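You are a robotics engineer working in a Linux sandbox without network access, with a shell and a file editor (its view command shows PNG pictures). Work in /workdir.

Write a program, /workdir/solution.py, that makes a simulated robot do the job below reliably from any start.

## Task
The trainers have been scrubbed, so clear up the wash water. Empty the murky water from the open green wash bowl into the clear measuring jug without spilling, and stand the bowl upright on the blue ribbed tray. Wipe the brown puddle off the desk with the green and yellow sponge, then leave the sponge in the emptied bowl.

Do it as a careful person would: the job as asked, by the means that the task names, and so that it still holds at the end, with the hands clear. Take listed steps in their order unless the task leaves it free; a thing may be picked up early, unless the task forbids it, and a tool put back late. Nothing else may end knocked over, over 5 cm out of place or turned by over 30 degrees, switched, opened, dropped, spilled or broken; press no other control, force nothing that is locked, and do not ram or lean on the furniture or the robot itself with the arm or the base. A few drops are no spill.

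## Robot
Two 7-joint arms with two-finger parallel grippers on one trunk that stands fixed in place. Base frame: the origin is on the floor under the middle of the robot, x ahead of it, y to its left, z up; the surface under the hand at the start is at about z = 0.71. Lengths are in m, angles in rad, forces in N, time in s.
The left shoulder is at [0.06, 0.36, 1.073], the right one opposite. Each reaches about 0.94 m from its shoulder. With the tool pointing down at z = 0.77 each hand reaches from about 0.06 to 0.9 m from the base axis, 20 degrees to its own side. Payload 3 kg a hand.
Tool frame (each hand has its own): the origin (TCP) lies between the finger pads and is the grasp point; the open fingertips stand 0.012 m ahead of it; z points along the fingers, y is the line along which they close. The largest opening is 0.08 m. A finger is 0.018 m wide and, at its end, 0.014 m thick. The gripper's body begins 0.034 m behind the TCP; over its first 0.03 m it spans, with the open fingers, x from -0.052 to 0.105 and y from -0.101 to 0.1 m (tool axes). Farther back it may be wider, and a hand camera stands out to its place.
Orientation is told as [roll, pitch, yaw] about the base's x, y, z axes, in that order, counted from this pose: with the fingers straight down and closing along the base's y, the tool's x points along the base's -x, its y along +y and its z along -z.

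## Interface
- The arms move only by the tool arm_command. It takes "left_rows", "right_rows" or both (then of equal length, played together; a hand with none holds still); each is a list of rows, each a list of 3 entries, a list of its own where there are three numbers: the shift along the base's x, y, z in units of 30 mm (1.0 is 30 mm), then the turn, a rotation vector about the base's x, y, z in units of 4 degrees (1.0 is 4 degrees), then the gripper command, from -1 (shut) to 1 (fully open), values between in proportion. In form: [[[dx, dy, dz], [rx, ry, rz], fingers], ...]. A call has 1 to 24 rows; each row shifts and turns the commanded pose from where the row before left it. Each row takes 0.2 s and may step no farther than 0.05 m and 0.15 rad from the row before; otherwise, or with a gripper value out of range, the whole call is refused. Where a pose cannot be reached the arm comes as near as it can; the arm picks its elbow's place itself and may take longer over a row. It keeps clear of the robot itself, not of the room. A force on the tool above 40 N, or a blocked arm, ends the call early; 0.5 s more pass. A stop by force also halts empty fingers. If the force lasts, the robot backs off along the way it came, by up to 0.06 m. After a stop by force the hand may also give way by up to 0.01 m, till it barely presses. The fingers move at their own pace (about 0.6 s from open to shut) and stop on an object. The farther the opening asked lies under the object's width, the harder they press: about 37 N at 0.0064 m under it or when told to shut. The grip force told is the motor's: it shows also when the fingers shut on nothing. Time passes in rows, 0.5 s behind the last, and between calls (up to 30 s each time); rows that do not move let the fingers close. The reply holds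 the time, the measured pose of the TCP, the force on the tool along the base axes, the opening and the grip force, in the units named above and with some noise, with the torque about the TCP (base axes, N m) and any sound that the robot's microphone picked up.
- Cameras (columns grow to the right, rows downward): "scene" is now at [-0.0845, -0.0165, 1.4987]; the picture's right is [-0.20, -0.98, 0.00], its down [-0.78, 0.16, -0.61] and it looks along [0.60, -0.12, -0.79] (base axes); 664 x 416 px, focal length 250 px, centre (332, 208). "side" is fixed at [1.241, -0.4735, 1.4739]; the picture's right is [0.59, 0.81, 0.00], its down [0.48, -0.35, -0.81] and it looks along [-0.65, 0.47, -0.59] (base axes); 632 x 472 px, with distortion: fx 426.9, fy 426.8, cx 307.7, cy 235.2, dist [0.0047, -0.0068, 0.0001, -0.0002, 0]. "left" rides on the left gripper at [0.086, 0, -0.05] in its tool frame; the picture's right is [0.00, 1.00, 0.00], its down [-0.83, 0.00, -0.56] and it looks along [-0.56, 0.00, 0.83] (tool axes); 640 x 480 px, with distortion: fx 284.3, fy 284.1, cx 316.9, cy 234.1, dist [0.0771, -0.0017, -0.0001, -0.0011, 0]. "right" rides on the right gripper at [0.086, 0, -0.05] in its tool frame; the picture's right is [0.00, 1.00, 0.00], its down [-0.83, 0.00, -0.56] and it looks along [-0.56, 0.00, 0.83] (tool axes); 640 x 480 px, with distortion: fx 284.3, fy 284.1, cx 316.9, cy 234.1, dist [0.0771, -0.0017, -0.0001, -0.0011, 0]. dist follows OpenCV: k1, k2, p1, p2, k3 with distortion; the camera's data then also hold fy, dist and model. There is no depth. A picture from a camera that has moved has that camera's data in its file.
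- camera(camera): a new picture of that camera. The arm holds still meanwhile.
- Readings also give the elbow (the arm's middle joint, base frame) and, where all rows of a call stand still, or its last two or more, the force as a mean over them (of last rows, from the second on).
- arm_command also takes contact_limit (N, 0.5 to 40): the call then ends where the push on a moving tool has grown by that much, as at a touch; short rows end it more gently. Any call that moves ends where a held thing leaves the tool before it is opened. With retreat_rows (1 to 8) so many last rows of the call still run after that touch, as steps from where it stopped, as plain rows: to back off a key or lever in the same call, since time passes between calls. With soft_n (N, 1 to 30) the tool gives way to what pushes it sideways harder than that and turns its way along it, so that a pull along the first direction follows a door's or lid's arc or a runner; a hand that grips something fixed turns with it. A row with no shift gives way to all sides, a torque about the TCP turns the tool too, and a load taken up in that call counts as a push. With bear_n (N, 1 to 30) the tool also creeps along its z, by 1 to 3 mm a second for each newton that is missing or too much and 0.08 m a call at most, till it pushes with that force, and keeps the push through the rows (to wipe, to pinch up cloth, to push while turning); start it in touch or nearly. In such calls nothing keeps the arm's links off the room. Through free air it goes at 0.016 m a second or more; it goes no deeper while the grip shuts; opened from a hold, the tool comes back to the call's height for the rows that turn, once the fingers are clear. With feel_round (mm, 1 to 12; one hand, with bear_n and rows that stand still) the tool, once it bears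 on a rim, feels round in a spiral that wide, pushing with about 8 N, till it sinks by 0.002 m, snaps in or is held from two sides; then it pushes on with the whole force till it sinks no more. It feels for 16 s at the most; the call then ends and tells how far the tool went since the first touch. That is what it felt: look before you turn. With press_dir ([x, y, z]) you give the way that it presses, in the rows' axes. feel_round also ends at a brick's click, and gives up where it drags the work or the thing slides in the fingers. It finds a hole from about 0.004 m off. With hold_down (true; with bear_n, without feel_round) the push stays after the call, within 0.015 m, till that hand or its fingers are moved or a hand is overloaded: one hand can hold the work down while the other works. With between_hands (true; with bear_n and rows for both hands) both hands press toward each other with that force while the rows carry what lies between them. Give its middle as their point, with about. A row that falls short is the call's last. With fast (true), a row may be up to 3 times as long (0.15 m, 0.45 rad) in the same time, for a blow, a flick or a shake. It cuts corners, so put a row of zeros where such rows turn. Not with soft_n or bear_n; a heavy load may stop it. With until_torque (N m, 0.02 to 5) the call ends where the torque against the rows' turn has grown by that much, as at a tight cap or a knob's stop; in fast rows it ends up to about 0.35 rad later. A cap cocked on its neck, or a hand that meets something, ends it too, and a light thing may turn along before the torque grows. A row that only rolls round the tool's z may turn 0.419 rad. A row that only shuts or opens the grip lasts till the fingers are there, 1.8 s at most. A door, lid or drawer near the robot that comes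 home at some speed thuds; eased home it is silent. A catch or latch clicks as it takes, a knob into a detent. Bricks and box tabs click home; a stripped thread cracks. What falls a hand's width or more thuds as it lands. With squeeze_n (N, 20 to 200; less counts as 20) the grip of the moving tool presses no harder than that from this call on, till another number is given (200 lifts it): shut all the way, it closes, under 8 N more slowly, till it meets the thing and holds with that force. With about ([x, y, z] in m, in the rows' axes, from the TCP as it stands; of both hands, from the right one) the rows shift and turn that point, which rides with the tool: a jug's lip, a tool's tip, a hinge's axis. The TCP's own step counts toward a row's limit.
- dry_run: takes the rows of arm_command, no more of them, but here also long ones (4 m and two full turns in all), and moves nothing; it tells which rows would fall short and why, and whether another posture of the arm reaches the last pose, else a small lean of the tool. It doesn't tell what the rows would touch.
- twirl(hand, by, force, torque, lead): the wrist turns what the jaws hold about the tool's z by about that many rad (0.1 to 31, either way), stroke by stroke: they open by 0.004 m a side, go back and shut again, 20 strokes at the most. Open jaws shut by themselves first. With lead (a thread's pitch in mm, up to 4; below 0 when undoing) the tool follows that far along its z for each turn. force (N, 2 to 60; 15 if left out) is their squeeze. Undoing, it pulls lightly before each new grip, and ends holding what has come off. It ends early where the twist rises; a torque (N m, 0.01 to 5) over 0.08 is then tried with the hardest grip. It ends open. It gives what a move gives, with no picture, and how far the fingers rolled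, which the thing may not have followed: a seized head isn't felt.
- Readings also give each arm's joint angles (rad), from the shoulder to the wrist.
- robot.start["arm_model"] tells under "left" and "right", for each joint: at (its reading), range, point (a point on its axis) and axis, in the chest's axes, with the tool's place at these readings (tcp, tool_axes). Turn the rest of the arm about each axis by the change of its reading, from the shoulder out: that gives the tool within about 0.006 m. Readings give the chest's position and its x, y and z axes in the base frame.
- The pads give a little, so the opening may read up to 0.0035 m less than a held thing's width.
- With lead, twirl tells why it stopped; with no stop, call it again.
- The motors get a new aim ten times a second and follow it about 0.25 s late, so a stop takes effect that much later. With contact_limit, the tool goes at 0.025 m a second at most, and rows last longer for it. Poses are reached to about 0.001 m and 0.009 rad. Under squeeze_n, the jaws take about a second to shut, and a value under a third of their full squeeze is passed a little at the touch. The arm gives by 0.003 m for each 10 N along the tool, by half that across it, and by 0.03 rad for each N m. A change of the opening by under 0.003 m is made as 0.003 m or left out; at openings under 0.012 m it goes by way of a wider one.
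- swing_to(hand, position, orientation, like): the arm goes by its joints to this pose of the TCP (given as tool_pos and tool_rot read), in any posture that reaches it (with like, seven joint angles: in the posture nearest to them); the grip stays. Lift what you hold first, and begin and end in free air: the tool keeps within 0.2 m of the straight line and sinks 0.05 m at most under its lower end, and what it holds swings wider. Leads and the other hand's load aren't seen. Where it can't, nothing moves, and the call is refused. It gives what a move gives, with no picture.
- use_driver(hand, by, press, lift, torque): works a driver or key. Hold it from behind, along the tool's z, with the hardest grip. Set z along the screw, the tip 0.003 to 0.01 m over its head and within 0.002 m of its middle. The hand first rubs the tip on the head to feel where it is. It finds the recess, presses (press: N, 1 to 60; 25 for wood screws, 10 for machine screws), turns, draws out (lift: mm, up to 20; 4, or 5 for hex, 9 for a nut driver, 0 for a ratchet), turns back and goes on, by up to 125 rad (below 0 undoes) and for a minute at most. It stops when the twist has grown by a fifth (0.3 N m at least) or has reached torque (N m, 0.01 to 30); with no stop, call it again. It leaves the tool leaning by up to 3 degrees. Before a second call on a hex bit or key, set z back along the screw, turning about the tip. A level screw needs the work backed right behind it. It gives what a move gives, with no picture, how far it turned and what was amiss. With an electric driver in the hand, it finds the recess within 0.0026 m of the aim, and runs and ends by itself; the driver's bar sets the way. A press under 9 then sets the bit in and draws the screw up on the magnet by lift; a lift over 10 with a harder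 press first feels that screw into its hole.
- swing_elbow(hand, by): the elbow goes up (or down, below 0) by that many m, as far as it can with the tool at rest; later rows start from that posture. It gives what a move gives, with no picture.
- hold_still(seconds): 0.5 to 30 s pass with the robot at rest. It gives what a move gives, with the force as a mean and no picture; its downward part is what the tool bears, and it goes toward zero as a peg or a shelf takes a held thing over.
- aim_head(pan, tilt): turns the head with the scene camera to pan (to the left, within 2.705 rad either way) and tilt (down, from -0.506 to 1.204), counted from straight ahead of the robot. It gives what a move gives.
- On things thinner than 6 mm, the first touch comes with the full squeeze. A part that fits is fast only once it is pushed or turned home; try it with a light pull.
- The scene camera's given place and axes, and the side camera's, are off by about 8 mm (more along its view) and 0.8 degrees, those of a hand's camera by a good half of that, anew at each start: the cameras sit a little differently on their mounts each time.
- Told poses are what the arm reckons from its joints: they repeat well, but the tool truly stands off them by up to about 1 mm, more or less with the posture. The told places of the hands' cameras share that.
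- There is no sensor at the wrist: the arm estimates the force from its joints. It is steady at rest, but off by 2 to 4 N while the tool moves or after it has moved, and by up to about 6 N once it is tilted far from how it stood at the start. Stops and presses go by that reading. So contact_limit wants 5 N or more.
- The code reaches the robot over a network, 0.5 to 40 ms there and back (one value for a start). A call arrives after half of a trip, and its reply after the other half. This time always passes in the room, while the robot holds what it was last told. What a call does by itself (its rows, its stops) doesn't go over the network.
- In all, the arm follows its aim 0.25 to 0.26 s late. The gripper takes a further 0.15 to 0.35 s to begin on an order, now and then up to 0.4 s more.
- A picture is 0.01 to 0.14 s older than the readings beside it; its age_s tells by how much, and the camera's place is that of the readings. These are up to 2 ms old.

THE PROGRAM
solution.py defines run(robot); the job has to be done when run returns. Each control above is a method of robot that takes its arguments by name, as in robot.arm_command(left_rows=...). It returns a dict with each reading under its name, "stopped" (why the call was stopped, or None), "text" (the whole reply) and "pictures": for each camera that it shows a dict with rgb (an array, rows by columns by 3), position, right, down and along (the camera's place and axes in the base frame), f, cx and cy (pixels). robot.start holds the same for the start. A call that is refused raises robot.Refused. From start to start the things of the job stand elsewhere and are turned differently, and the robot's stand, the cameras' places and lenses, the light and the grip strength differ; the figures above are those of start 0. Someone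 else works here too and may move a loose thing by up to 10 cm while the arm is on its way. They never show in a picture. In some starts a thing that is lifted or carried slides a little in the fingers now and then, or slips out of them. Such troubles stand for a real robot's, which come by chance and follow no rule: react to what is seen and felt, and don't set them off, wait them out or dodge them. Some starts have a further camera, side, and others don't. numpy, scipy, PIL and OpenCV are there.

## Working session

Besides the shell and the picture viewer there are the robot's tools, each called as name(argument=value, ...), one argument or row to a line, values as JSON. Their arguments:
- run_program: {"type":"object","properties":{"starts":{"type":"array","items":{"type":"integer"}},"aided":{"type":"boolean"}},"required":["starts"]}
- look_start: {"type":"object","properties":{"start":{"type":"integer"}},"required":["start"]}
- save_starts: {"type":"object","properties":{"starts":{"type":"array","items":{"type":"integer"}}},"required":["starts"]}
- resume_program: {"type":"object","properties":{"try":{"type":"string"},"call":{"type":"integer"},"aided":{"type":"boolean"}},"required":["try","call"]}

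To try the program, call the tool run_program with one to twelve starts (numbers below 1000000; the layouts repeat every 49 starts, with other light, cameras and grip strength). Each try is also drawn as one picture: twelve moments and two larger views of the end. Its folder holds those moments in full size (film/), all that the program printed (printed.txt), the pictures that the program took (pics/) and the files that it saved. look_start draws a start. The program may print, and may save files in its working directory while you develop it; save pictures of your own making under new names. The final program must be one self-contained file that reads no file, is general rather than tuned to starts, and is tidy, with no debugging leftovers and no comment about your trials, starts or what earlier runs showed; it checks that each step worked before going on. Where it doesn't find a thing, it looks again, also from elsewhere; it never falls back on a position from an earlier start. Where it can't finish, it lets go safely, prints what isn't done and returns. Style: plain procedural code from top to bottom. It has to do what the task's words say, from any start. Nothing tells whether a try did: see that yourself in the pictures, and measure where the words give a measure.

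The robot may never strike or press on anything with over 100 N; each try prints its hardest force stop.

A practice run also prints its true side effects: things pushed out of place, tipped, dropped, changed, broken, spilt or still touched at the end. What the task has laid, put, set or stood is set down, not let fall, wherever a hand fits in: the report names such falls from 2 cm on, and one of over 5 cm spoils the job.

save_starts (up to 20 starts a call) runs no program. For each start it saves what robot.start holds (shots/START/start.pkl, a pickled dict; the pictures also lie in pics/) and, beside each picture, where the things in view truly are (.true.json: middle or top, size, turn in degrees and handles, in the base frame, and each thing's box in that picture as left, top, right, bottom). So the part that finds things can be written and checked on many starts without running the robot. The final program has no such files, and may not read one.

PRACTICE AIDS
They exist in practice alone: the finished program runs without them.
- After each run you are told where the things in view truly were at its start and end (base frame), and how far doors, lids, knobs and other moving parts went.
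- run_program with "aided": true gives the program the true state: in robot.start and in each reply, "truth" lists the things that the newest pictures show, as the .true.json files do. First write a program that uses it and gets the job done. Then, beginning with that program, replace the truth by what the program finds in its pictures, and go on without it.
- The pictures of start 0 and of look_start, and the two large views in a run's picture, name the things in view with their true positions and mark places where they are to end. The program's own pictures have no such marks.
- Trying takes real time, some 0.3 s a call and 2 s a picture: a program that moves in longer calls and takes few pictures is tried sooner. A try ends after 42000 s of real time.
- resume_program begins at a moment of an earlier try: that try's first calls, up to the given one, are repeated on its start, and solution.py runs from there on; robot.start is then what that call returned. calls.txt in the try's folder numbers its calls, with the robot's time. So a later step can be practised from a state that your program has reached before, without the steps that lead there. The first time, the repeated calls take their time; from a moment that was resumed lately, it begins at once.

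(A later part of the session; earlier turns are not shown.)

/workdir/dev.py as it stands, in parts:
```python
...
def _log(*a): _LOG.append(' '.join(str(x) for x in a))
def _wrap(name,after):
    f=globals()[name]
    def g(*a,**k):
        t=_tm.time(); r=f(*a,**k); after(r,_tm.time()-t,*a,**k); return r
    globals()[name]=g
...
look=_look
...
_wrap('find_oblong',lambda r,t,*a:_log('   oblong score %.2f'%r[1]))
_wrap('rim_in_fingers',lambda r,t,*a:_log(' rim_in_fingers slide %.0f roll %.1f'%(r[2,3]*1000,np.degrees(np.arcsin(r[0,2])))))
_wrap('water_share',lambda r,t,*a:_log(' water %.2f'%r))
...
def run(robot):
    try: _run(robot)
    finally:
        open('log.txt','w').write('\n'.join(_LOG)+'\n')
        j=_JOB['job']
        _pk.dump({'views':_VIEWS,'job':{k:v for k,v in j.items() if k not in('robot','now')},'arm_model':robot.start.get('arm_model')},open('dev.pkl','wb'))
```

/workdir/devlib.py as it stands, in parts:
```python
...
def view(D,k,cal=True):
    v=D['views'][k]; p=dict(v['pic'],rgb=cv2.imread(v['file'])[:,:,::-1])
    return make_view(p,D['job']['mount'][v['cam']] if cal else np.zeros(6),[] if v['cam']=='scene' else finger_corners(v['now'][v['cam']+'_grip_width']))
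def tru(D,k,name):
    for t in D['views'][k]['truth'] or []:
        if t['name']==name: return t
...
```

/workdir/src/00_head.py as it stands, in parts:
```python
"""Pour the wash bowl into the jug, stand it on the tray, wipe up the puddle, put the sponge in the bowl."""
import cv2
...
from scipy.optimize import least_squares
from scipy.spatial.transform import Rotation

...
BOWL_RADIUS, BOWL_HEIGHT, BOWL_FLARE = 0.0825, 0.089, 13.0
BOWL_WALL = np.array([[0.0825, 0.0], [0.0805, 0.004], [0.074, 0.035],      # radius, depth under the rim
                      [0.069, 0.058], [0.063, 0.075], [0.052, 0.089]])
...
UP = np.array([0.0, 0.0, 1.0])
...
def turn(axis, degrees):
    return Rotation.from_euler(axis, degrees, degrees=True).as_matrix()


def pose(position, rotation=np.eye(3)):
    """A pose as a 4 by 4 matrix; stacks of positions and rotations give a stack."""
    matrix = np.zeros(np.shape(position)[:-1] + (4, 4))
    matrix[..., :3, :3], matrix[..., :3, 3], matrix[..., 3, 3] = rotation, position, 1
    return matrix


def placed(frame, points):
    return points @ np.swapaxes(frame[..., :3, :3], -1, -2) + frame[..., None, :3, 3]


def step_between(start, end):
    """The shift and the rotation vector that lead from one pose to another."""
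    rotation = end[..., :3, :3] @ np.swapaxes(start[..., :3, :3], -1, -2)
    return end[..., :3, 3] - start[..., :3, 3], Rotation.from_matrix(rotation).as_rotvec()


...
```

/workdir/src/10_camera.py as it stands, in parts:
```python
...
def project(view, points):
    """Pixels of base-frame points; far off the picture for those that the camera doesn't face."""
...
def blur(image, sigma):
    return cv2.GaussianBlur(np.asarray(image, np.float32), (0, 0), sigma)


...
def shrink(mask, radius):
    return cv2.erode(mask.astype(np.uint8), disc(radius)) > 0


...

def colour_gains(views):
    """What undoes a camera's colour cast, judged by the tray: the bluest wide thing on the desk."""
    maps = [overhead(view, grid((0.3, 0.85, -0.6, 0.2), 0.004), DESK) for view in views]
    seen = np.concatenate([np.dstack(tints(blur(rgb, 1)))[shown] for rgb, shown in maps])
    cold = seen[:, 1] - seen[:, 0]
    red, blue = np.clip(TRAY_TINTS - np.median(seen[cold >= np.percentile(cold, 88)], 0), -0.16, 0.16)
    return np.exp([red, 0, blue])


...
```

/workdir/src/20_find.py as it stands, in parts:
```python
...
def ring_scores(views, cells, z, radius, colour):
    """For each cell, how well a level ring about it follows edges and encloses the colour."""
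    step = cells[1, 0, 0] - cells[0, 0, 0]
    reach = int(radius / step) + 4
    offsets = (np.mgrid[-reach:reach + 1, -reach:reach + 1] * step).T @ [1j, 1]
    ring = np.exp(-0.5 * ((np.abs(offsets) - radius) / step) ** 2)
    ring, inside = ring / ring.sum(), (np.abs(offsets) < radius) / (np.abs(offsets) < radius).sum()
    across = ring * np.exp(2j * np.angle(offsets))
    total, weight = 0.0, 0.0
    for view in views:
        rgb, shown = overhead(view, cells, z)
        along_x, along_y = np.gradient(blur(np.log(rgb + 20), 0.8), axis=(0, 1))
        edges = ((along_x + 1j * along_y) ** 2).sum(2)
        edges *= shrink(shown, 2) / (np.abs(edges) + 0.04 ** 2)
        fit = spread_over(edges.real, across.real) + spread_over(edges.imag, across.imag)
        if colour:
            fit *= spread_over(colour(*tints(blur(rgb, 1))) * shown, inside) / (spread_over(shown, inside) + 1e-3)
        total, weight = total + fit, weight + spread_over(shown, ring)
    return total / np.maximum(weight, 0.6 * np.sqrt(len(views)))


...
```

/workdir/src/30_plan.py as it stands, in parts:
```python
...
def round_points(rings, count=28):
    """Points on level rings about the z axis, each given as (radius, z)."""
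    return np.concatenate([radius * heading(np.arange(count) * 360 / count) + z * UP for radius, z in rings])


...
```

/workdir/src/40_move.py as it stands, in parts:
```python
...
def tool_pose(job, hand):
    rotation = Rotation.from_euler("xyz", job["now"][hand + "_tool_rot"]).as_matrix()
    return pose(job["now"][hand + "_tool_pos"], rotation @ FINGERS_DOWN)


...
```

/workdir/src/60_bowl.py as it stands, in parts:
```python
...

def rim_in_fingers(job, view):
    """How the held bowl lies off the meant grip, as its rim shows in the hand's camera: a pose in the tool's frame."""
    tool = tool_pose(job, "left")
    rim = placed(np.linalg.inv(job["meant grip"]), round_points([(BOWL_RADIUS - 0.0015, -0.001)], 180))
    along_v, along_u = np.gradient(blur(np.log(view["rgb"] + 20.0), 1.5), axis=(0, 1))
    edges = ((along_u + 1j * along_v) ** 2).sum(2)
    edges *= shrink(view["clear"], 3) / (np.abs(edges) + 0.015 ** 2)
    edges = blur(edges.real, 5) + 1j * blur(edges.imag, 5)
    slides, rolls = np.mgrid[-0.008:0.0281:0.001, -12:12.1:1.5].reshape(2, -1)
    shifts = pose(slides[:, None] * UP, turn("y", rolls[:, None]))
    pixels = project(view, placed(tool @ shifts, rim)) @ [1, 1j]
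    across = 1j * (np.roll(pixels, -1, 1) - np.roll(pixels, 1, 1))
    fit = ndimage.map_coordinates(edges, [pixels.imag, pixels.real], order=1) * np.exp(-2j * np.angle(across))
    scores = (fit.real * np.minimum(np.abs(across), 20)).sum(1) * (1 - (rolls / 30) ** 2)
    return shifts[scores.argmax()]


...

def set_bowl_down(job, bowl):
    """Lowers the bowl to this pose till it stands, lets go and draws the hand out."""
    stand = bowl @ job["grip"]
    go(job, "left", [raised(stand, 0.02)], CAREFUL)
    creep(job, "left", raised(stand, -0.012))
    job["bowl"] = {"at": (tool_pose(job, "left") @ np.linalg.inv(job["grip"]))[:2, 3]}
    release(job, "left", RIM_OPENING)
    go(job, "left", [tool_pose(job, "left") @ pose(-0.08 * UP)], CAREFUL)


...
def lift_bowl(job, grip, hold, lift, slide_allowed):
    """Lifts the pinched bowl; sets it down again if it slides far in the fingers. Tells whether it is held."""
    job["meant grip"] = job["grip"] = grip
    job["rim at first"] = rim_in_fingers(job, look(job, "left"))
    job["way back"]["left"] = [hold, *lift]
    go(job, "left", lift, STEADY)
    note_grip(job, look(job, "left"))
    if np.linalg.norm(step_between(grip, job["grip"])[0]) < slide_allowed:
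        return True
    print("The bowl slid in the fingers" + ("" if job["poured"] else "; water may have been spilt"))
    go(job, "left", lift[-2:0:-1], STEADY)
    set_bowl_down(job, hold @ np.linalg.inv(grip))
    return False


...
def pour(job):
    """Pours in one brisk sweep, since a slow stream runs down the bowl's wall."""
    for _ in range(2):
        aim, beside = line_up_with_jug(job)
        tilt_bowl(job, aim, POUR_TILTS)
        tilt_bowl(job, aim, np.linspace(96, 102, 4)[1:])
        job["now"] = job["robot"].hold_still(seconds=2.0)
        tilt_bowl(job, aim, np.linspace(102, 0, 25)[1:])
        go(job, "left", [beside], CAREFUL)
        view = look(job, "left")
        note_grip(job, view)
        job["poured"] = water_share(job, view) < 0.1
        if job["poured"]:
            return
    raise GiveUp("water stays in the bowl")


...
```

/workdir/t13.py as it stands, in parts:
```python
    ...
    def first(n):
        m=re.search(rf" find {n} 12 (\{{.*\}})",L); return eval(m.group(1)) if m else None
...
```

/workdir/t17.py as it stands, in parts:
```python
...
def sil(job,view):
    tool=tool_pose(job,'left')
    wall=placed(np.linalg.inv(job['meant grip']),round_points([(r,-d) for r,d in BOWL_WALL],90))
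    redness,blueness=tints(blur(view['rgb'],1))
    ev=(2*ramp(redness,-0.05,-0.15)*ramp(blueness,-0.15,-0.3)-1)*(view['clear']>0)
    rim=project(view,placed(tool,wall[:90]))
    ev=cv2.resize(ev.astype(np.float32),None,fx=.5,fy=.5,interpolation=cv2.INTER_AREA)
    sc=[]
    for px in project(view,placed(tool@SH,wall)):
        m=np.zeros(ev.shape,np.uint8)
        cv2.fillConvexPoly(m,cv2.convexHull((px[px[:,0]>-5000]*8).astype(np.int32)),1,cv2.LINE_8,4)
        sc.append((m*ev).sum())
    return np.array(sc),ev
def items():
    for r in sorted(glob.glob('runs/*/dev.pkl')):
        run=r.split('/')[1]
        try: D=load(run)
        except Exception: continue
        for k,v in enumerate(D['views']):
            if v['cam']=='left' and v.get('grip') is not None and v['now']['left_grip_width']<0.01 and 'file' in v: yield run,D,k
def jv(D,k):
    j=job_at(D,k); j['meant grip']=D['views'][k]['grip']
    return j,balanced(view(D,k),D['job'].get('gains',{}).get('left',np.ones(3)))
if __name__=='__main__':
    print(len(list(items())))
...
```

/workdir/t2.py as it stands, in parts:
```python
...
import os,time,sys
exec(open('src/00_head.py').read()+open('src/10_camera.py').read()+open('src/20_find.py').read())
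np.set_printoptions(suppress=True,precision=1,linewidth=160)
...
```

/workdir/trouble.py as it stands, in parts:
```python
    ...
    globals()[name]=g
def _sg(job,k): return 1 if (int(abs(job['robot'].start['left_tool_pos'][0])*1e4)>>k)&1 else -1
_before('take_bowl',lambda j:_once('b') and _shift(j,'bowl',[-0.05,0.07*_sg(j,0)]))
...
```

View /workdir/v/a.png

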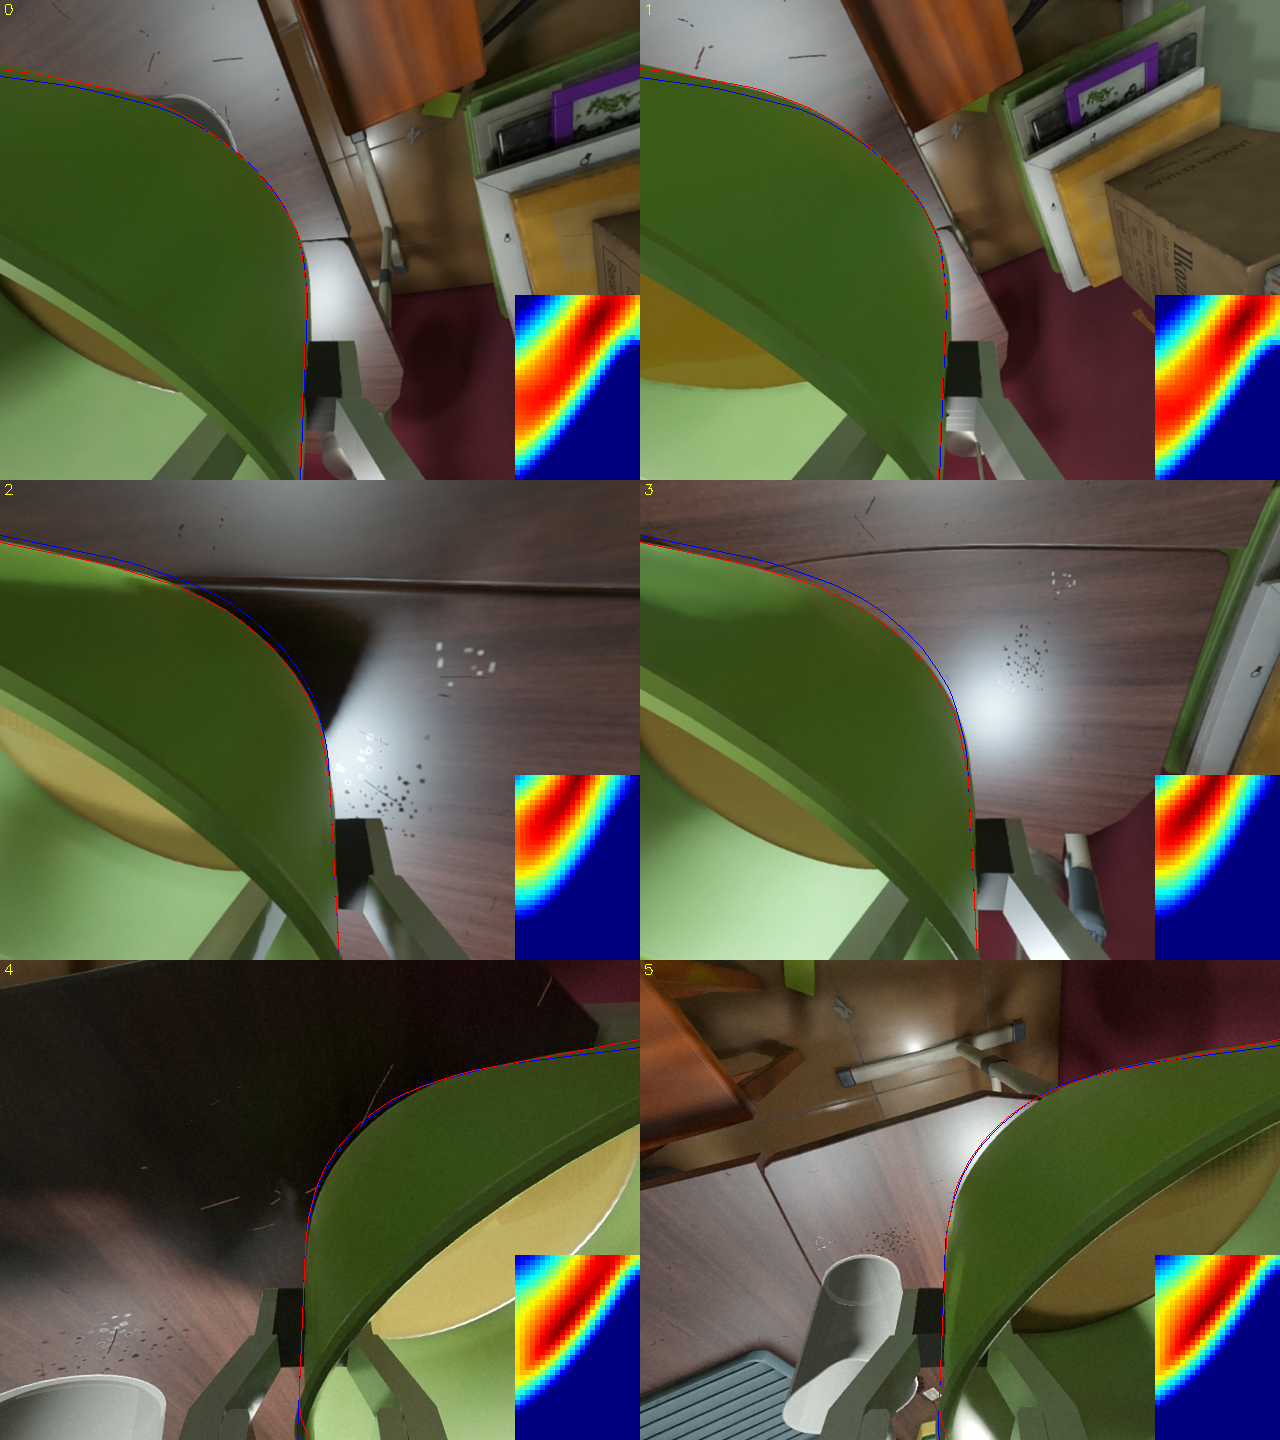

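```bash
cd /workdir && cat > t18.py <<'E'
from t17 import *
import collections
res=collections.OrderedDict()
for run,D,k in items():
    j,v=jv(D,k); sc,_=sil(j,v); s=rim_in_fingers(j,v)
    t=tru(D,k,'wash bowl'); o=None
    if t:
        T=tool_pose(j,'left'); nom=(np.linalg.inv(j['meant grip'])@[0,0,-.0445,1])[:3]
        o=((np.linalg.inv(T)@[*t['centre'],1])[:3]-nom)*1000
    res.setdefault(run,[]).append((k,D['views'][k]['who'],sc.reshape(37,25),(s[2,3]*1000,np.degrees(np.arcsin(s[0,2]))),o,t and t['tilt']))
pickle.dump(res,open('inhand.pkl','wb'))
for run,a in res.items():
    print(run[:3],run[9:],' | '.join(f"{k}: s{sc[:,12].argmax()-8} r({r[0]:.0f},{r[1]:.0f})"+('' if o is None else f" T{o.round().astype(int).tolist()}t{tl}") for k,w,sc,r,o,tl in a).replace(', ',','))
E
python3 t18.py
```

```text
015 0 19: s2 r(2,-2) T[2,2,2]t2 | 20: s2 r(3,-2) T[2,2,1]t1 | 22: s2 r(3,-2) T[2,2,1]t1 | 23: s3 r(3,-2) T[2,1,1]t1
015 57 19: s9 r(4,-2) T[2,-2,3]t2 | 20: s4 r(3,0) T[2,-2,2]t2 | 22: s4 r(4,-2) T[2,-2,2]t1 | 23: s4 r(2,0) T[2,-1,3]t1
015 65 19: s4 r(0,2) T[-3,-2,1]t2 | 20: s1 r(-1,2) T[-3,-1,1]t1 | 22: s1 r(0,0) T[-2,-2,1]t1 | 23: s0 r(0,0) T[-2,-1,1]t1 | 25: s0 r(0,0) T[-2,-1,1]t1
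015 85 19: s2 r(0,0) T[1,2,1]t2 | 20: s2 r(0,0) T[0,2,2]t1 | 22: s2 r(1,0) T[0,2,2]t2 | 23: s3 r(1,2) T[1,2,2]t2
016 0 19: s2 r(4,-2) T[1,1,2]t2 | 20: s6 r(6,-2) T[1,2,5]t2 | 22: s7 r(8,-3) T[2,2,5]t2 | 23: s8 r(7,-2) T[2,1,6]t2
016 101 19: s6 r(4,0) T[2,1,2]t2 | 20: s5 r(4,-2) T[3,1,3]t2 | 22: s5 r(4,-2) T[4,1,2]t1 | 23: s8 r(5,-2) T[4,1,3]t1
016 102 19: s6 r(3,0) T[-1,1,2]t2 | 20: s4 r(3,0) T[-1,1,1]t2 | 22: s5 r(3,0) T[-3,1,2]t2 | 23: s6 r(2,2) T[-3,1,2]t2
016 103 19: s-8 r(2,0) T[-1,1,1]t2 | 20: s-7 r(3,3) T[-2,2,1]t1 | 22: s-7 r(0,0) T[-1,2,2]t1 | 23: s-2 r(1,2) T[-1,1,1]t1
016 104 19: s5 r(1,0) T[2,1,1]t2 | 20: s3 r(2,0) T[2,2,2]t1 | 22: s3 r(2,-2) T[3,1,2]t2 | 23: s3 r(2,-2) T[2,1,2]t1
016 105 19: s-7 r(2,2) T[-3,2,2]t2 | 20: s-7 r(2,0) T[-2,2,2]t1 | 22: s-7 r(2,0) T[-3,2,2]t1 | 23: s-3 r(3,0) T[-2,2,2]t1
016 65 19: s4 r(-1,2) T[-3,-2,2]t2 | 20: s1 r(-1,2) T[-2,-2,1]t1 | 22: s1 r(-1,2) T[-2,-1,1]t1 | 23: s1 r(-1,2) T[-2,-1,1]t1
016 85 19: s-7 r(2,0) T[-2,1,2]t2 | 20: s-6 r(1,2) T[-2,2,2]t2 | 22: s-8 r(1,2) T[-4,2,3]t1 | 23: s4 r(1,2) T[-3,1,2]t2
017 101 17: s0 r(0,0) T[2,0,0]t0 | 19: s3 r(1,0) T[2,1,2]t2 | 21: s3 r(0,0) T[3,2,1]t23 | 22: s3 r(1,-2) T[3,1,1]t1 | 24: s6 r(2,0) T[3,1,1]t2
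017 107 17: s-1 r(1,-2) T[-1,1,0]t0 | 19: s1 r(2,-2) T[-1,1,2]t1 | 21: s1 r(3,-2) T[-1,1,1]t23 | 22: s0 r(0,0) T[-1,1,1]t1 | 24: s2 r(0,0) T[0,1,1]t1
017 108 17: s3 r(4,-3) T[1,1,1]t0 | 19: s1 r(3,-3) T[2,2,2]t1 | 21: s2 r(2,-2) T[3,2,2]t23 | 22: s1 r(3,-3) T[2,2,2]t1 | 24: s-1 r(3,-3) T[3,1,2]t1
017 109 17: s4 r(2,-2) T[0,1,0]t0 | 19: s3 r(3,-2) T[1,1,1]t2 | 21: s3 r(2,0) T[0,2,1]t23 | 22: s4 r(4,-2) T[0,2,2]t1 | 24: s5 r(3,0) T[0,2,2]t2
017 110 17: s1 r(1,0) T[-1,0,1]t0 | 19: s3 r(2,0) T[0,2,2]t1 | 21: s2 r(1,2) T[-1,1,2]t24 | 22: s3 r(1,2) T[-2,2,2]t2 | 25: s3 r(3,0) T[-1,2,2]t2
017 111 17: s-1 r(0,-2) T[0,1,0]t0 | 19: s1 r(-1,0) T[0,1,2]t1 | 21: s1 r(1,-2) T[0,1,1]t23 | 22: s1 r(0,0) T[0,2,2]t2 | 24: s3 r(1,0) T[0,1,2]t2
017 112 17: s-1 r(5,0) T[-1,1,2]t0 | 19: s-3 r(5,2) T[-1,1,5]t2 | 21: s-4 r(4,3) T[-2,2,5]t23 | 22: s-6 r(4,3) T[-3,1,6]t2 | 24: s-5 r(4,3) T[-3,2,5]t2
017 113 17: s-8 r(-2,2) T[-3,0,1]t0 | 19: s-8 r(-3,2) T[-3,1,2]t1 | 21: s-8 r(-3,2) T[-2,1,1]t23 | 22: s-8 r(-3,0) T[-3,1,1]t1 | 24: s-5 r(0,0) T[-3,1,2]t1
017 65 17: s-8 r(-2,2) T[-3,-2,0]t0 | 19: s-8 r(-2,2) T[-2,-1,1]t1 | 21: s-8 r(0,0) T[-3,-1,1]t23 | 22: s-7 r(-2,2) T[-2,-1,1]t1 | 24: s-7 r(0,0) T[-3,-1,1]t1
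018 100 17: s2 r(1,0) T[-1,1,1]t0 | 20: s2 r(1,0) T[-1,2,2]t1 | 22: s2 r(1,0) T[0,1,2]t23 | 23: s1 r(1,0) T[-2,1,2]t1 | 25: s2 r(1,0) T[-1,1,2]t1
018 106 17: s-5 r(3,4) T[0,0,1]t0 | 20: s-3 r(1,7) T[-1,-2,2]t2 | 22: s-3 r(0,2) T[0,-1,2]t24 | 23: s-4 r(6,4) T[-1,-2,2]t2 | 25: s-4 r(2,2) T[-1,-2,1]t2
018 115 17: s-1 r(4,2) T[2,1,0]t0 | 19: s-1 r(3,0) T[2,1,2]t1 | 21: s0 r(2,0) T[3,1,2]t24 | 22: s4 r(4,0) T[4,1,2]t2 | 24: s8 r(4,0) T[4,2,2]t2
018 117 17: s3 r(-2,4) T[0,1,1]t0 | 19: s-4 r(2,0) T[0,1,2]t1 | 21: s-4 r(2,2) T[1,2,2]t24 | 22: s-1 r(2,2) T[0,2,3]t2 | 24: s4 r(5,0) T[1,2,3]t5
018 118 17: s-8 r(0,0) T[0,0,1]t0 | 19: s2 r(3,-2) T[1,-1,2]t1 | 21: s0 r(0,0) T[0,-1,2]t24 | 22: s2 r(2,0) T[0,-1,2]t2 | 24: s3 r(1,0) T[0,-1,2]t2
018 119 17: s2 r(1,-2) T[0,2,1]t0 | 19: s3 r(2,-2) T[1,1,2]t1 | 21: s2 r(1,0) T[2,2,2]t23 | 22: s4 r(4,-2) T[2,2,3]t2 | 24: s4 r(2,0) T[3,2,3]t2
018 120 17: s0 r(1,0) T[1,1,1]t0
018 121 17: s2 r(4,3) T[0,2,0]t0 | 19: s3 r(2,2) T[1,2,1]t1 | 21: s3 r(1,2) T[0,1,1]t23 | 22: s4 r(1,2) T[1,2,2]t2 | 24: s5 r(1,2) T[0,2,2]t3
018 122 17: s5 r(2,-3) T[2,1,0]t0 | 19: s2 r(2,-2) T[1,1,3]t1 | 21: s1 r(2,-2) T[1,1,2]t23 | 22: s1 r(1,-2) T[2,1,2]t1 | 24: s2 r(2,-2) T[2,1,1]t1
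018 123 17: s4 r(1,0) T[-2,0,1]t0 | 19: s4 r(4,0) T[-2,-2,3]t1 | 21: s4 r(2,2) T[-2,-1,3]t23 | 22: s4 r(3,0) T[-3,-1,2]t1 | 26: s4 r(3,2) T[-2,-1,2]t1
018 99 17: s4 r(4,0) T[0,1,1]t0 | 19: s1 r(3,0) T[-1,1,1]t1 | 21: s3 r(3,0) T[1,2,2]t23 | 22: s3 r(3,0) T[1,1,1]t1 | 24: s3 r(3,0) T[0,2,2]t1
023 106 17: s-1 r(6,3) T[1,-1,1]t0 | 18: s0 r(-1,4) T[2,-2,1]t1 | 21: s4 r(5,9) T[2,-1,2]t2 | 23: s4 r(3,0) T[2,-1,2]t24 | 24: s3 r(4,-2) T[2,-2,2]t2 | 26: s3 r(3,-2) T[2,-1,1]t3
023 116 17: s-8 r(-2,2) T[-2,-1,0]t0 | 18: s1 r(-2,2) T[-2,-2,1]t1 | 21: s1 r(0,0) T[-2,-1,2]t1 | 23: s0 r(-2,2) T[-3,-1,1]t23 | 24: s1 r(-2,2) T[-2,-1,1]t1 | 26: s0 r(-1,2) T[-2,-1,2]t1
023 120 17: s-3 r(4,-3) T[-1,1,1]t0 | 18: s-5 r(0,2) T[-2,1,2]t2 | 20: s-8 r(0,2) T[-1,2,2]t4 | 22: s-8 r(0,2) T[-1,2,3]t24 | 23: s-8 r(0,2) T[-3,2,2]t4 | 25: s-8 r(0,2) T[-3,2,2]t4
023 124 17: s-3 r(-1,0) T[-1,0,1]t0 | 24: s1 r(0,0) T[1,0,1]t0 | 25: s1 r(0,0) T[2,1,2]t1 | 27: s1 r(3,-3) T[2,1,3]t2 | 29: s1 r(3,-2) T[2,1,3]t23 | 30: s0 r(4,-4) T[1,1,4]t2 | 32: s2 r(4,-3) T[1,1,3]t1
023 125 17: s0 r(0,-2) T[1,0,0]t0 | 18: s1 r(1,-2) T[1,0,1]t2 | 20: s3 r(4,-3) T[2,0,3]t2 | 22: s3 r(4,-2) T[1,0,3]t23 | 23: s2 r(4,-3) T[2,-1,3]t1 | 25: s3 r(6,-3) T[1,1,3]t1
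023 126 17: s-6 r(-1,0) T[-1,1,0]t0 | 18: s-6 r(1,-2) T[-1,1,1]t1 | 20: s-5 r(0,0) T[-1,1,0]t1 | 22: s-3 r(0,0) T[-1,2,1]t23 | 23: s-4 r(0,0) T[-2,1,1]t2 | 25: s-2 r(1,2) T[-2,1,1]t2
023 127 17: s6 r(7,-2) T[0,1,2]t0 | 18: s8 r(7,-3) T[0,1,3]t1 | 20: s5 r(4,-2) T[0,1,3]t2 | 22: s4 r(3,0) T[0,2,2]t23 | 23: s6 r(4,0) T[0,2,3]t2 | 25: s6 r(6,-2) T[0,1,4]t2
023 128 17: s8 r(3,-3) T[1,1,1]t1 | 18: s8 r(5,-4) T[1,2,1]t1 | 21: s1 r(3,-3) T[3,2,2]t2 | 23: s0 r(2,-2) T[2,2,2]t23 | 24: s1 r(3,-3) T[3,2,1]t1 | 26: s2 r(2,-2) T[3,3,1]t1
023 129 17: s-1 r(1,-2) T[-1,0,1]t0 | 18: s1 r(2,-2) T[-1,1,3]t1 | 21: s1 r(0,0) T[-1,0,2]t2 | 23: s0 r(-1,2) T[-2,0,2]t23 | 24: s-1 r(0,2) T[-2,1,3]t2 | 26: s-7 r(1,0) T[-2,1,2]t3
023 130 17: s1 r(-1,0) T[0,0,1]t0 | 18: s2 r(2,0) T[-1,0,2]t1 | 20: s2 r(1,0) T[-1,0,3]t2 | 22: s1 r(0,2) T[0,0,2]t23 | 23: s3 r(2,0) T[-1,0,2]t2 | 25: s3 r(2,2) T[-1,1,3]t2
023 131 17: s1 r(0,-2) T[0,2,0]t0 | 18: s1 r(2,-2) T[1,2,1]t2 | 20: s4 r(5,-3) T[2,1,4]t2 | 22: s5 r(5,-2) T[3,2,5]t23 | 23: s3 r(5,-3) T[3,2,4]t2 | 25: s3 r(4,-3) T[3,1,4]t1
023 132 17: s2 r(3,2) T[-1,1,0]t0 | 18: s2 r(3,-2) T[-1,2,2]t1 | 20: s-1 r(1,0) T[-1,1,1]t3 | 22: s0 r(0,0) T[0,2,1]t24 | 23: s2 r(1,0) T[-1,2,2]t3 | 25: s-2 r(1,2) T[-1,2,2]t2
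024 114 17: s2 r(-1,0) | 18: s1 r(0,0) | 20: s2 r(8,6) | 22: s1 r(2,-2) | 23: s2 r(0,2) | 25: s3 r(0,2)
024 116 17: s1 r(0,-2) | 18: s-1 r(0,0) | 20: s0 r(-1,0) | 22: s-1 r(-1,0) | 23: s0 r(-1,0) | 25: s1 r(1,-2)
024 120 17: s2 r(2,-2)
024 131 17: s-1 r(-2,-2) | 18: s-1 r(0,-2) | 20: s1 r(-1,0) | 22: s-1 r(-2,0) | 23: s0 r(-1,0) | 25: s1 r(-1,0)
024 133 17: s-1 r(1,-2) | 18: s0 r(1,-2) | 20: s0 r(-1,0) | 22: s0 r(-1,0) | 23: s0 r(-1,0) | 25: s1 r(-1,0)
024 134 17: s4 r(3,0) | 18: s4 r(4,0) | 20: s6 r(4,0) | 22: s5 r(6,-2) | 23: s5 r(3,0) | 25: s5 r(5,0)
024 135 17: s1 r(2,-2) | 18: s2 r(1,0) | 20: s2 r(1,0) | 22: s2 r(0,0) | 23: s3 r(1,0) | 25: s2 r(1,2)
024 136 17: s27 r(1,0) | 18: s17 r(3,-2) | 20: s5 r(2,2) | 22: s5 r(1,2) | 23: s5 r(2,0) | 25: s5 r(3,0)
024 137 17: s1 r(3,-2) | 18: s2 r(4,-2) | 20: s1 r(2,0) | 22: s2 r(1,0) | 23: s3 r(2,0) | 25: s4 r(4,-2)
024 62 17: s2 r(3,-2) | 18: s2 r(5,-3) | 20: s3 r(1,0) | 22: s1 r(2,-2) | 23: s3 r(2,0) | 27: s3 r(2,0)
025 147 23: s9 r(13,-2) | 24: s9 r(7,-4) | 28: s4 r(2,0) | 30: s2 r(1,0) | 31: s3 r(4,-2) | 34: s3 r(2,0)
025 148 23: s4 r(4,-2) | 24: s4 r(7,-3) | 27: s4 r(3,0) | 29: s4 r(3,0) | 30: s6 r(4,0) | 33: s6 r(4,2)
025 150 23: s-1 r(2,4) | 24: s0 r(0,2) | 27: s2 r(1,2) | 29: s3 r(18,12) | 30: s8 r(5,2) | 33: s7 r(6,2)
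025 152 23: s-8 r(2,2) | 24: s-8 r(28,-12) | 31: s-7 r(2,0)
```

```bash
cd /workdir; ls -d runs/02[0-2]*; ls runs/022*/pics | grep png | tail -12; grep -n "LOOK\|rim_in" runs/022*/log.txt | cut -c1-150| head; cat > t19.py <<'E'
from t17 import *
from scipy.spatial import cKDTree
def edge_map(view):
    along_v, along_u = np.gradient(blur(np.log(view["rgb"] + 20.0), 1.5), axis=(0, 1))
    edges = ((along_u + 1j * along_v) ** 2).sum(2)
    return edges * shrink(view["clear"], 3) / (np.abs(edges) + 0.015 ** 2)
def track(job, first, view):
    tool = tool_pose(job, "left")
    rings = [(np.interp(depth, BOWL_WALL[:, 1], BOWL_WALL[:, 0]), -depth) for depth in np.linspace(0, BOWL_HEIGHT, 30)]
    wall = placed(np.linalg.inv(job["meant grip"]), round_points(rings, 180))
    pixels = project(view, placed(tool, wall))
    ahead = np.flatnonzero(pixels[:, 0] > -5000)
    hull = ahead[cv2.convexHull(pixels[ahead].astype(np.float32), returnPoints=False)[:, 0]]
    lines = np.concatenate([np.linspace(wall[hull], wall[np.roll(hull, 1)], 8).reshape(-1, 3), wall[:180]])
    before, now = edge_map(first), edge_map(view)
    marks = np.argwhere(np.abs(before) > 0.5)[::5]
    pixels = project(view, placed(tool, lines))[:, ::-1]
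    gaps, nearest = cKDTree(pixels).query(marks)
    marks, nearest = marks[gaps < 25], nearest[gaps < 25]
    slides, rolls = np.mgrid[-0.003:0.0241:0.001, -8:8.1:1].reshape(2, -1)
    shifts = pose(slides[:, None] * UP, turn("y", rolls[:, None]))
    moved = marks + (project(view, placed(tool @ shifts, lines))[..., ::-1] - pixels)[:, nearest]
    now = blur(now.real, 2) + 1j * blur(now.imag, 2)
    scores = (ndimage.map_coordinates(now, np.moveaxis(moved, -1, 0), order=1) * np.conj(before[tuple(marks.T)])).real.mean(1)
    b=scores.argmax()
    far=(np.abs(slides-slides[b])>0.006)
    return slides[b]*1000,rolls[b],scores[b],scores[far].max()
if __name__=='__main__':
    res={}; first=None; errs=[]
    for run,D,k in items():
        j,v=jv(D,k); t=tru(D,k,'wash bowl'); o=None
        if t: o=(np.linalg.inv(tool_pose(j,'left'))@[*t['centre'],1])[:3]*1000
        if run not in res or D['views'][k]['now']['left_tool_pos'][2]<0.785: first=(v,o); res.setdefault(run,[]); continue
        s,r,a,b=track(j,first[0],v)
        d=None if o is None else o-first[1]
        res[run].append(f"{s:.0f},{r:.0f}({a:.2f}/{b:.2f})".replace('0.','.')+('' if d is None else f"T{d[2]:.0f},{d[0]:.0f}"))
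        if d is not None: errs.append(s-d[2])
    for run,a in res.items(): print(run[:3],run[9:],' '.join(a))
    print(np.mean(errs),np.std(errs),np.abs(errs).max())
E
time python3 t19.py
```

```text
runs/020_start120
runs/021_start120
runs/022_start120
054_left.png
056_left.png
058_left.png
061_left.png
063_left.png
015 0 0,0(.31/.21)T-1,-0 1,-1(.29/.22)T-0,0 0,0(.30/.22)T-0,0
015 57 0,0(.31/.27)T-1,-0 1,-1(.30/.27)T-1,0 1,-1(.26/.25)T-0,-0
015 65 0,0(.28/.21)T1,-0 0,0(.27/.20)T0,0 0,0(.28/.15)T0,0 0,0(.28/.15)T0,1
015 85 0,0(.38/.22)T1,-1 0,0(.36/.22)T1,-1 0,0(.31/.16)T1,-0
016 0 4,-1(.33/.22)T4,-0 5,-1(.30/.22)T3,1 5,-1(.30/.21)T4,1
016 101 0,0(.31/.24)T0,0 1,-1(.26/.20)T-0,2 2,0(.29/.24)T0,2
016 102 0,0(.38/.24)T-1,-0 -1,0(.32/.23)T0,-2 0,1(.29/.26)T-0,-2
016 103 0,0(.34/.20)T0,-0 0,0(.32/.18)T1,0 0,0(.21/.09)T0,0
016 104 0,0(.30/.17)T1,-0 1,0(.27/.16)T1,1 1,0(.30/.19)T0,-0
016 105 0,0(.33/.17)T0,1 0,0(.28/.15)T0,0 0,0(.24/.14)T-0,1
016 65 0,0(.28/.20)T-0,1 0,0(.27/.20)T-0,1 0,0(.27/.15)T-0,1
016 85 0,0(.43/.28)T0,-0 -1,0(.38/.26)T1,-2 -1,0(.26/.15)T0,-1
017 101 2,1(.32/.19)T2,0 2,1(.26/.15)T1,0 4,2(.30/.23)T1,1 4,2(.32/.23)T1,1
017 107 0,0(.36/.18)T1,-0 0,0(.34/.19)T1,-0 0,0(.37/.19)T1,-0 0,0(.36/.21)T1,0
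017 108 2,-1(.30/.22)T1,1 0,0(.30/.22)T1,1 2,-1(.29/.23)T1,1 1,0(.33/.29)T1,1
017 109 1,0(.38/.24)T1,1 1,0(.34/.24)T1,-0 2,1(.40/.24)T2,0 2,1(.36/.24)T2,0
017 110 0,0(.39/.25)T1,1 0,0(.36/.22)T1,-0 1,1(.37/.22)T1,-0 1,1(.27/.14)T1,-0
017 111 0,0(.38/.24)T1,1 0,0(.29/.20)T1,1 0,0(.36/.24)T2,0 0,0(.32/.19)T1,1
017 112 1,1(.36/.21)T3,-0 1,1(.32/.21)T3,-1 -2,-2(.30/.21)T4,-2 3,2(.32/.24)T3,-2
017 113 0,0(.32/.18)T1,-0 0,0(.31/.19)T0,0 0,0(.31/.20)T0,-0 0,0(.36/.20)T1,0
017 65 0,0(.25/.18)T1,0 0,0(.27/.16)T1,0 0,0(.26/.18)T0,0 0,0(.25/.13)T1,0
018 100 0,0(.37/.20)T1,-0 0,0(.37/.20)T0,1 0,0(.37/.20)T0,-1 0,0(.39/.26)T1,-0
018 106 0,0(.25/.16)T1,-1 0,0(.28/.19)T1,-1 0,1(.19/.15)T1,-2 0,1(.22/.16)T0,-1
018 115 1,0(.28/.14)T2,-0 1,0(.24/.15)T2,0 3,1(.25/.13)T2,1 3,0(.23/.15)T2,2
018 117 0,0(.27/.14)T1,0 0,0(.26/.18)T1,0 0,0(.26/.13)T2,0 0,0(.23/.15)T2,0
018 118 2,1(.34/.25)T1,1 1,0(.34/.26)T1,0 2,1(.31/.23)T1,0 1,1(.29/.16)T2,0
018 119 0,0(.33/.20)T2,1 0,0(.29/.15)T1,2 1,0(.31/.19)T2,1 2,1(.31/.19)T2,2
018 120 
018 121 0,0(.33/.16)T1,0 0,0(.30/.15)T1,-0 0,0(.31/.15)T2,0 0,0(.38/.23)T2,-0
018 122 0,0(.33/.19)T2,-0 0,0(.33/.18)T1,-0 0,0(.32/.19)T2,1 0,0(.32/.22)T1,0
018 123 2,1(.31/.24)T2,0 2,1(.32/.22)T2,-0 2,1(.30/.23)T2,-1 2,1(.30/.23)T2,-0
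018 99 0,0(.38/.24)T0,-1 0,0(.37/.27)T1,0 0,0(.36/.25)T0,1 0,0(.28/.20)T1,-0
023 106 0,0(.30/.19)T1,1 0,0(.30/.22)T1,0 0,0(.30/.22)T2,1 2,0(.27/.21)T1,1 2,0(.24/.14)T1,1
023 116 0,0(.30/.21)T1,-1 1,1(.29/.17)T2,-1 1,1(.31/.21)T1,-1 1,1(.29/.15)T1,-1 0,0(.31/.17)T2,-1
023 120 0,0(.36/.21)T1,-1 0,0(.34/.19)T1,-0 0,0(.30/.18)T2,-0 0,1(.27/.17)T1,-2 0,1(.31/.23)T1,-2
023 124 0,0(.37/.23)T1,0 4,-1(.29/.23)T2,1 4,-1(.32/.26)T2,0 4,-2(.31/.22)T3,-0 4,-2(.35/.22)T2,-0
023 125 1,0(.34/.19)T1,-1 4,-1(.36/.25)T3,1 4,-1(.28/.18)T3,-0 4,-1(.34/.24)T3,1 4,-1(.29/.19)T3,-0
023 126 0,0(.40/.24)T1,0 -1,-1(.36/.24)T0,-0 -1,-1(.32/.21)T0,-0 0,0(.33/.23)T1,-1 0,0(.38/.29)T1,-1
023 127 3,-2(.29/.23)T1,0 0,0(.30/.23)T1,0 0,0(.28/.19)T0,0 4,-1(.28/.21)T1,0 4,-1(.30/.23)T2,0
023 128 1,0(.36/.25)T0,0 1,0(.37/.21)T1,2 1,0(.34/.20)T1,1 1,0(.35/.21)T0,2 1,0(.30/.16)T0,2
023 129 0,0(.41/.28)T2,0 0,0(.38/.23)T1,0 0,0(.34/.23)T1,-0 1,1(.35/.22)T2,-0 1,1(.37/.24)T1,-1
023 130 0,0(.40/.26)T1,-1 0,0(.38/.25)T2,-0 0,0(.36/.24)T1,-0 1,1(.36/.23)T1,-1 1,1(.37/.26)T2,-1
023 131 1,0(.31/.22)T1,0 6,0(.31/.22)T4,1 4,-1(.25/.17)T5,2 5,-1(.31/.21)T4,2 6,-1(.30/.21)T4,2
023 132 1,-1(.31/.23)T1,-0 -1,-1(.35/.20)T1,0 -1,-1(.31/.13)T0,0 -1,-1(.35/.21)T2,-0 0,0(.33/.22)T2,-0
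024 114 0,0(.30/.16) 2,1(.28/.22) 0,0(.31/.18) 1,1(.28/.20) 1,1(.26/.13)
024 116 0,0(.41/.23) 0,0(.31/.23) 0,0(.37/.27) 0,0(.30/.22) 0,0(.35/.19)
024 120 
024 131 0,0(.31/.23) 1,0(.29/.15) 1,0(.22/.11) 2,1(.29/.16) 2,1(.27/.14)
024 133 0,0(.41/.28) 0,0(.39/.23) 0,0(.36/.18) 0,0(.38/.23) 0,0(.35/.13)
024 134 0,0(.36/.25) 0,0(.27/.21) 0,0(.24/.17) 0,0(.27/.21) 0,0(.25/.19)
024 135 0,0(.40/.26) 0,0(.35/.22) 0,0(.30/.16) 2,1(.34/.21) 2,1(.29/.16)
024 136 0,0(.40/.29) 0,0(.38/.23) 0,0(.37/.18) 0,0(.37/.23) 0,0(.33/.19)
024 137 1,-1(.24/.16) 0,0(.26/.15) 0,0(.21/.13) 2,1(.23/.13) 2,1(.25/.17)
024 62 3,-2(.38/.23) 0,0(.40/.26) 0,0(.32/.23) 0,0(.37/.25) 0,0(.26/.14)
025 147 0,0(.31/.29) 0,0(.34/.24) 0,0(.35/.17) 0,0(.33/.23) 0,0(.38/.25)
025 148 4,-3(.38/.25) 0,0(.43/.24) 0,0(.45/.30) 0,0(.39/.24) 2,0(.38/.22)
025 150 0,0(.36/.23) 0,0(.35/.22) 0,0(.23/.14) 5,0(.33/.22) 3,0(.27/.12)
025 152 0,0(.38/.26)
-0.3216997298884935 1.202434766594134 6.215515789875774grep: runs/022*/log.txt: No such file or directory

real	1m0.936s
user	0m56.647s
sys	0m4.065s
```

```bash
cd /workdir && python3 - <<'E'
s=open('src/60_bowl.py').read()
a=s.index('def rim_in_fingers'); b=s.index('def set_bowl_down')
s=s[:a]+'''def slide_in_fingers(job, view):
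    """How the bowl has moved since the fingers shut, by the edges at its rim and outline: a pose in the tool's frame."""
    tool = tool_pose(job, "left")
    rings = [(np.interp(depth, BOWL_WALL[:, 1], BOWL_WALL[:, 0]), -depth) for depth in np.linspace(0, BOWL_HEIGHT, 30)]
    wall = placed(np.linalg.inv(job["meant grip"]), round_points(rings, 180))
    pixels = project(view, placed(tool, wall))
    ahead = np.flatnonzero(pixels[:, 0] > -5000)
    outline = wall[ahead[cv2.convexHull(pixels[ahead].astype(np.float32), returnPoints=False)[:, 0]]]
    lines = np.concatenate([wall[:180], *np.linspace(outline, np.roll(outline, 1, 0), 8)])
    pixels = project(view, placed(tool, lines))[:, ::-1]
    marks = np.argwhere(np.abs(job["edges at first"]) > 0.5)[::5]
    gaps, nearest = KDTree(pixels).query(marks)
    marks, nearest = marks[gaps < 25], nearest[gaps < 25]
    slides, rolls = np.mgrid[-0.003:0.0241:0.001, -8:9].reshape(2, -1)
    shifts = pose(slides[:, None] * UP, turn("y", rolls[:, None]))
    moved = marks + (project(view, placed(tool @ shifts, lines))[..., ::-1] - pixels)[:, nearest]
    edges = ndimage.gaussian_filter(edge_map(view["rgb"], view["clear"], 1.5, 0.015), 2)
    found = ndimage.map_coordinates(edges, np.moveaxis(moved, -1, 0), order=1)
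    return shifts[(found @ np.conj(job["edges at first"][tuple(marks.T)])).real.argmax()]


def note_grip(job, view):
    """Allows for the bowl having slid in the fingers since they shut; tells whether that changes the grip."""
    grip = job["meant grip"] @ np.linalg.inv(slide_in_fingers(job, view))
    shift, twist = step_between(job["grip"], grip)
    changed = np.linalg.norm(shift) > 0.0035 or np.linalg.norm(twist) > 0.06
    if changed:
        job["grip"] = grip
    return changed


'''+s[b:]
s=s.replace('''    job["rim at first"] = rim_in_fingers(job, look(job, "left"))
''','''    view = look(job, "left")
    job["edges at first"] = edge_map(view["rgb"], view["clear"], 1.5, 0.015)
''')
open('src/60_bowl.py','w').write(s)
def sub(f,a,b):
    s=open(f).read(); assert s.count(a)==1,(f,a,s.count(a)); open(f,'w').write(s.replace(a,b))
sub('src/00_head.py','from scipy.spatial.transform','from scipy.spatial import KDTree\nfrom scipy.spatial.transform')
sub('src/10_camera.py','def colour_gains(','''def edge_map(rgb, shown, sigma, faint):
    """Edges as complex numbers: near 1 in size unless they are faint, with twice the angle of the way across them."""
    down, across = np.gradient(blur(np.log(rgb + 20.0), sigma), axis=(0, 1))
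    edges = ((down + 1j * across) ** 2).sum(2)
    return edges * shrink(shown, int(2 * sigma + 0.5)) / (np.abs(edges) + faint ** 2)


def colour_gains(''')
sub('src/20_find.py','''        along_x, along_y = np.gradient(blur(np.log(rgb + 20), 0.8), axis=(0, 1))
        edges = ((along_x + 1j * along_y) ** 2).sum(2)
        edges *= shrink(shown, 2) / (np.abs(edges) + 0.04 ** 2)
''','''        edges = edge_map(rgb, shown, 0.8, 0.04)
''')
sub('dev.py',"_wrap('rim_in_fingers',lambda r,t,*a:_log(' rim_in_fingers","_wrap('slide_in_fingers',lambda r,t,*a:_log(' slide_in_fingers")
sub('dev.py',"if k not in('robot','now')},'arm_model'","if k not in('robot','now','edges at first')},'arm_model'")
E
cat > solution.py <<'E'
def run(robot):
    robot.camera(camera="left"); robot.camera(camera="scene")
    r = robot.hold_still(seconds=0.5); print(r["text"][:600])
    robot.camera(camera="left")
    r = robot.arm_command(left_rows=[[[0,0,-0.05],[0,0,0],-1]]*20, contact_limit=6); print(r["text"][:600])
    r = robot.arm_command(left_rows=[[[0,0,0],[0,0,0],0.2]]*5)
    robot.camera(camera="left")
    r = robot.arm_command(left_rows=[[[0,0,0.5],[0,0,0],0.2]]*10)
    robot.camera(camera="scene")
E
```

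```text
(no output)
```

resume_program(
  try="024_start120",
  call=44,
  aided=true,
)

```text
start 120: the program ran to its end; ended at 81 s after 9 calls; force stops 0; side effects: sponge was laid on the spill, not wiped over it; picture: runs/026_start120/film.png
truly, at the start (base frame, m): wash bowl middle [0.846, 0.299, 0.755], turned 10.0 degrees; measuring jug middle [0.503, 0.107, 0.782], turned 173.0 degrees; drying tray top [0.37, -0.15, 0.717], turned -90.0 degrees; sponge middle [0.651, -0.384, 0.726]; lamp head middle [0.978, 0.164, 1.054], turned to 0.1 degrees (shut 0.0, open 30.0); lamp switch middle [1.028, 0.186, 1.127], turned to 60.0 degrees (shut 0.0, open 60.0)
truly, at the end (base frame, m): wash bowl middle [0.845, 0.293, 0.755], turned 17.0 degrees; measuring jug middle [0.503, 0.107, 0.782], turned 173.0 degrees; drying tray top [0.37, -0.15, 0.717], turned -90.0 degrees; sponge middle [0.651, -0.384, 0.726]; lamp head middle [0.978, 0.164, 1.054], turned to 0.1 degrees (shut 0.0, open 30.0); lamp switch middle [1.028, 0.186, 1.127], turned to 60.0 degrees (shut 0.0, open 60.0); left trainer middle [0.96, 0.091, 0.763], turned 1.0 degrees; desk lamp middle [1.103, 0.223, 0.909], turned -90.0 degrees; black tin lid middle [0.508, -0.385, 0.727], turned -90.0 degrees; nail brush middle [0.51, -0.495, 0.727], turned -102.0 degrees; black polish tin middle [0.508, -0.385, 0.719], turned -90.0 degrees
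truly, parts that move: lamp head turns from 0 (shut) to 30 (open) degrees: 0.1 at the start, 0.1 to 0.1 on the way, 0.1 at the end; lamp switch turns from 0 (shut) to 60 (open) degrees: 60 at the start, 60 to 60 on the way, 60 at the end
time: 75.8
left_tool_pos: [0.8208, 0.3711, 0.8069]
left_tool_rot: [-0.22, 0.0, 0.305]
left_wrist_force: [1.0, -0.7, 0.9]
left_mean force: [0.55, -0.62, 1.81]
left_torque: [0.02, 0.08, 0.06]
left_grip_width: 0.0039
left_grasp_force: 38.3
left_joint angles: [-0.161, 0.991, 0.157, 1.253, 0.11, 0.855, 0.157]
left_elbow: [0.3671, 0.3969, 1.1779]
right_tool_pos: [0.4203, -0.4194, 1.1489]
right_tool_rot: [-0.002, 0.004, 0.786]
right_wrist_force: [0.7, 1.1, 0.2]
right_mean force: [0.71, 1.0, 0.13]
right_torque: [-0.06, 0.18, -0.01]
right_grip_width: 0.0801
right_grasp_force: 0.0
right_joint angles: [-
time: 76.9
left_tool_pos: [0.8207, 0.371, 0.8073]
left_tool_rot: [-0.218, 0.001, 0.307]
left_wrist_force: [0.5, -0.4, -0.5]
left_torque: [-0.04, 0.15, 0.07]
left_grip_width: 0.0039
left_grasp_force: 38.1
left_joint angles: [-0.161, 0.991, 0.155, 1.251, 0.108, 0.859, 0.161]
left_elbow: [0.3671, 0.3969, 1.1779]
right_tool_pos: [0.4203, -0.4194, 1.1489]
right_tool_rot: [-0.002, 0.004, 0.786]
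right_wrist_force: [1.0, 0.8, 1.0]
right_torque: [-0.08, 0.23, -0.03]
right_grip_width: 0.0801
right_grasp_force: 0.0
right_joint angles: [-0.394, -0.627, 0.19, 2.454, 0.11, 1.307, -1.054]
right_elbow: [-0.04
```

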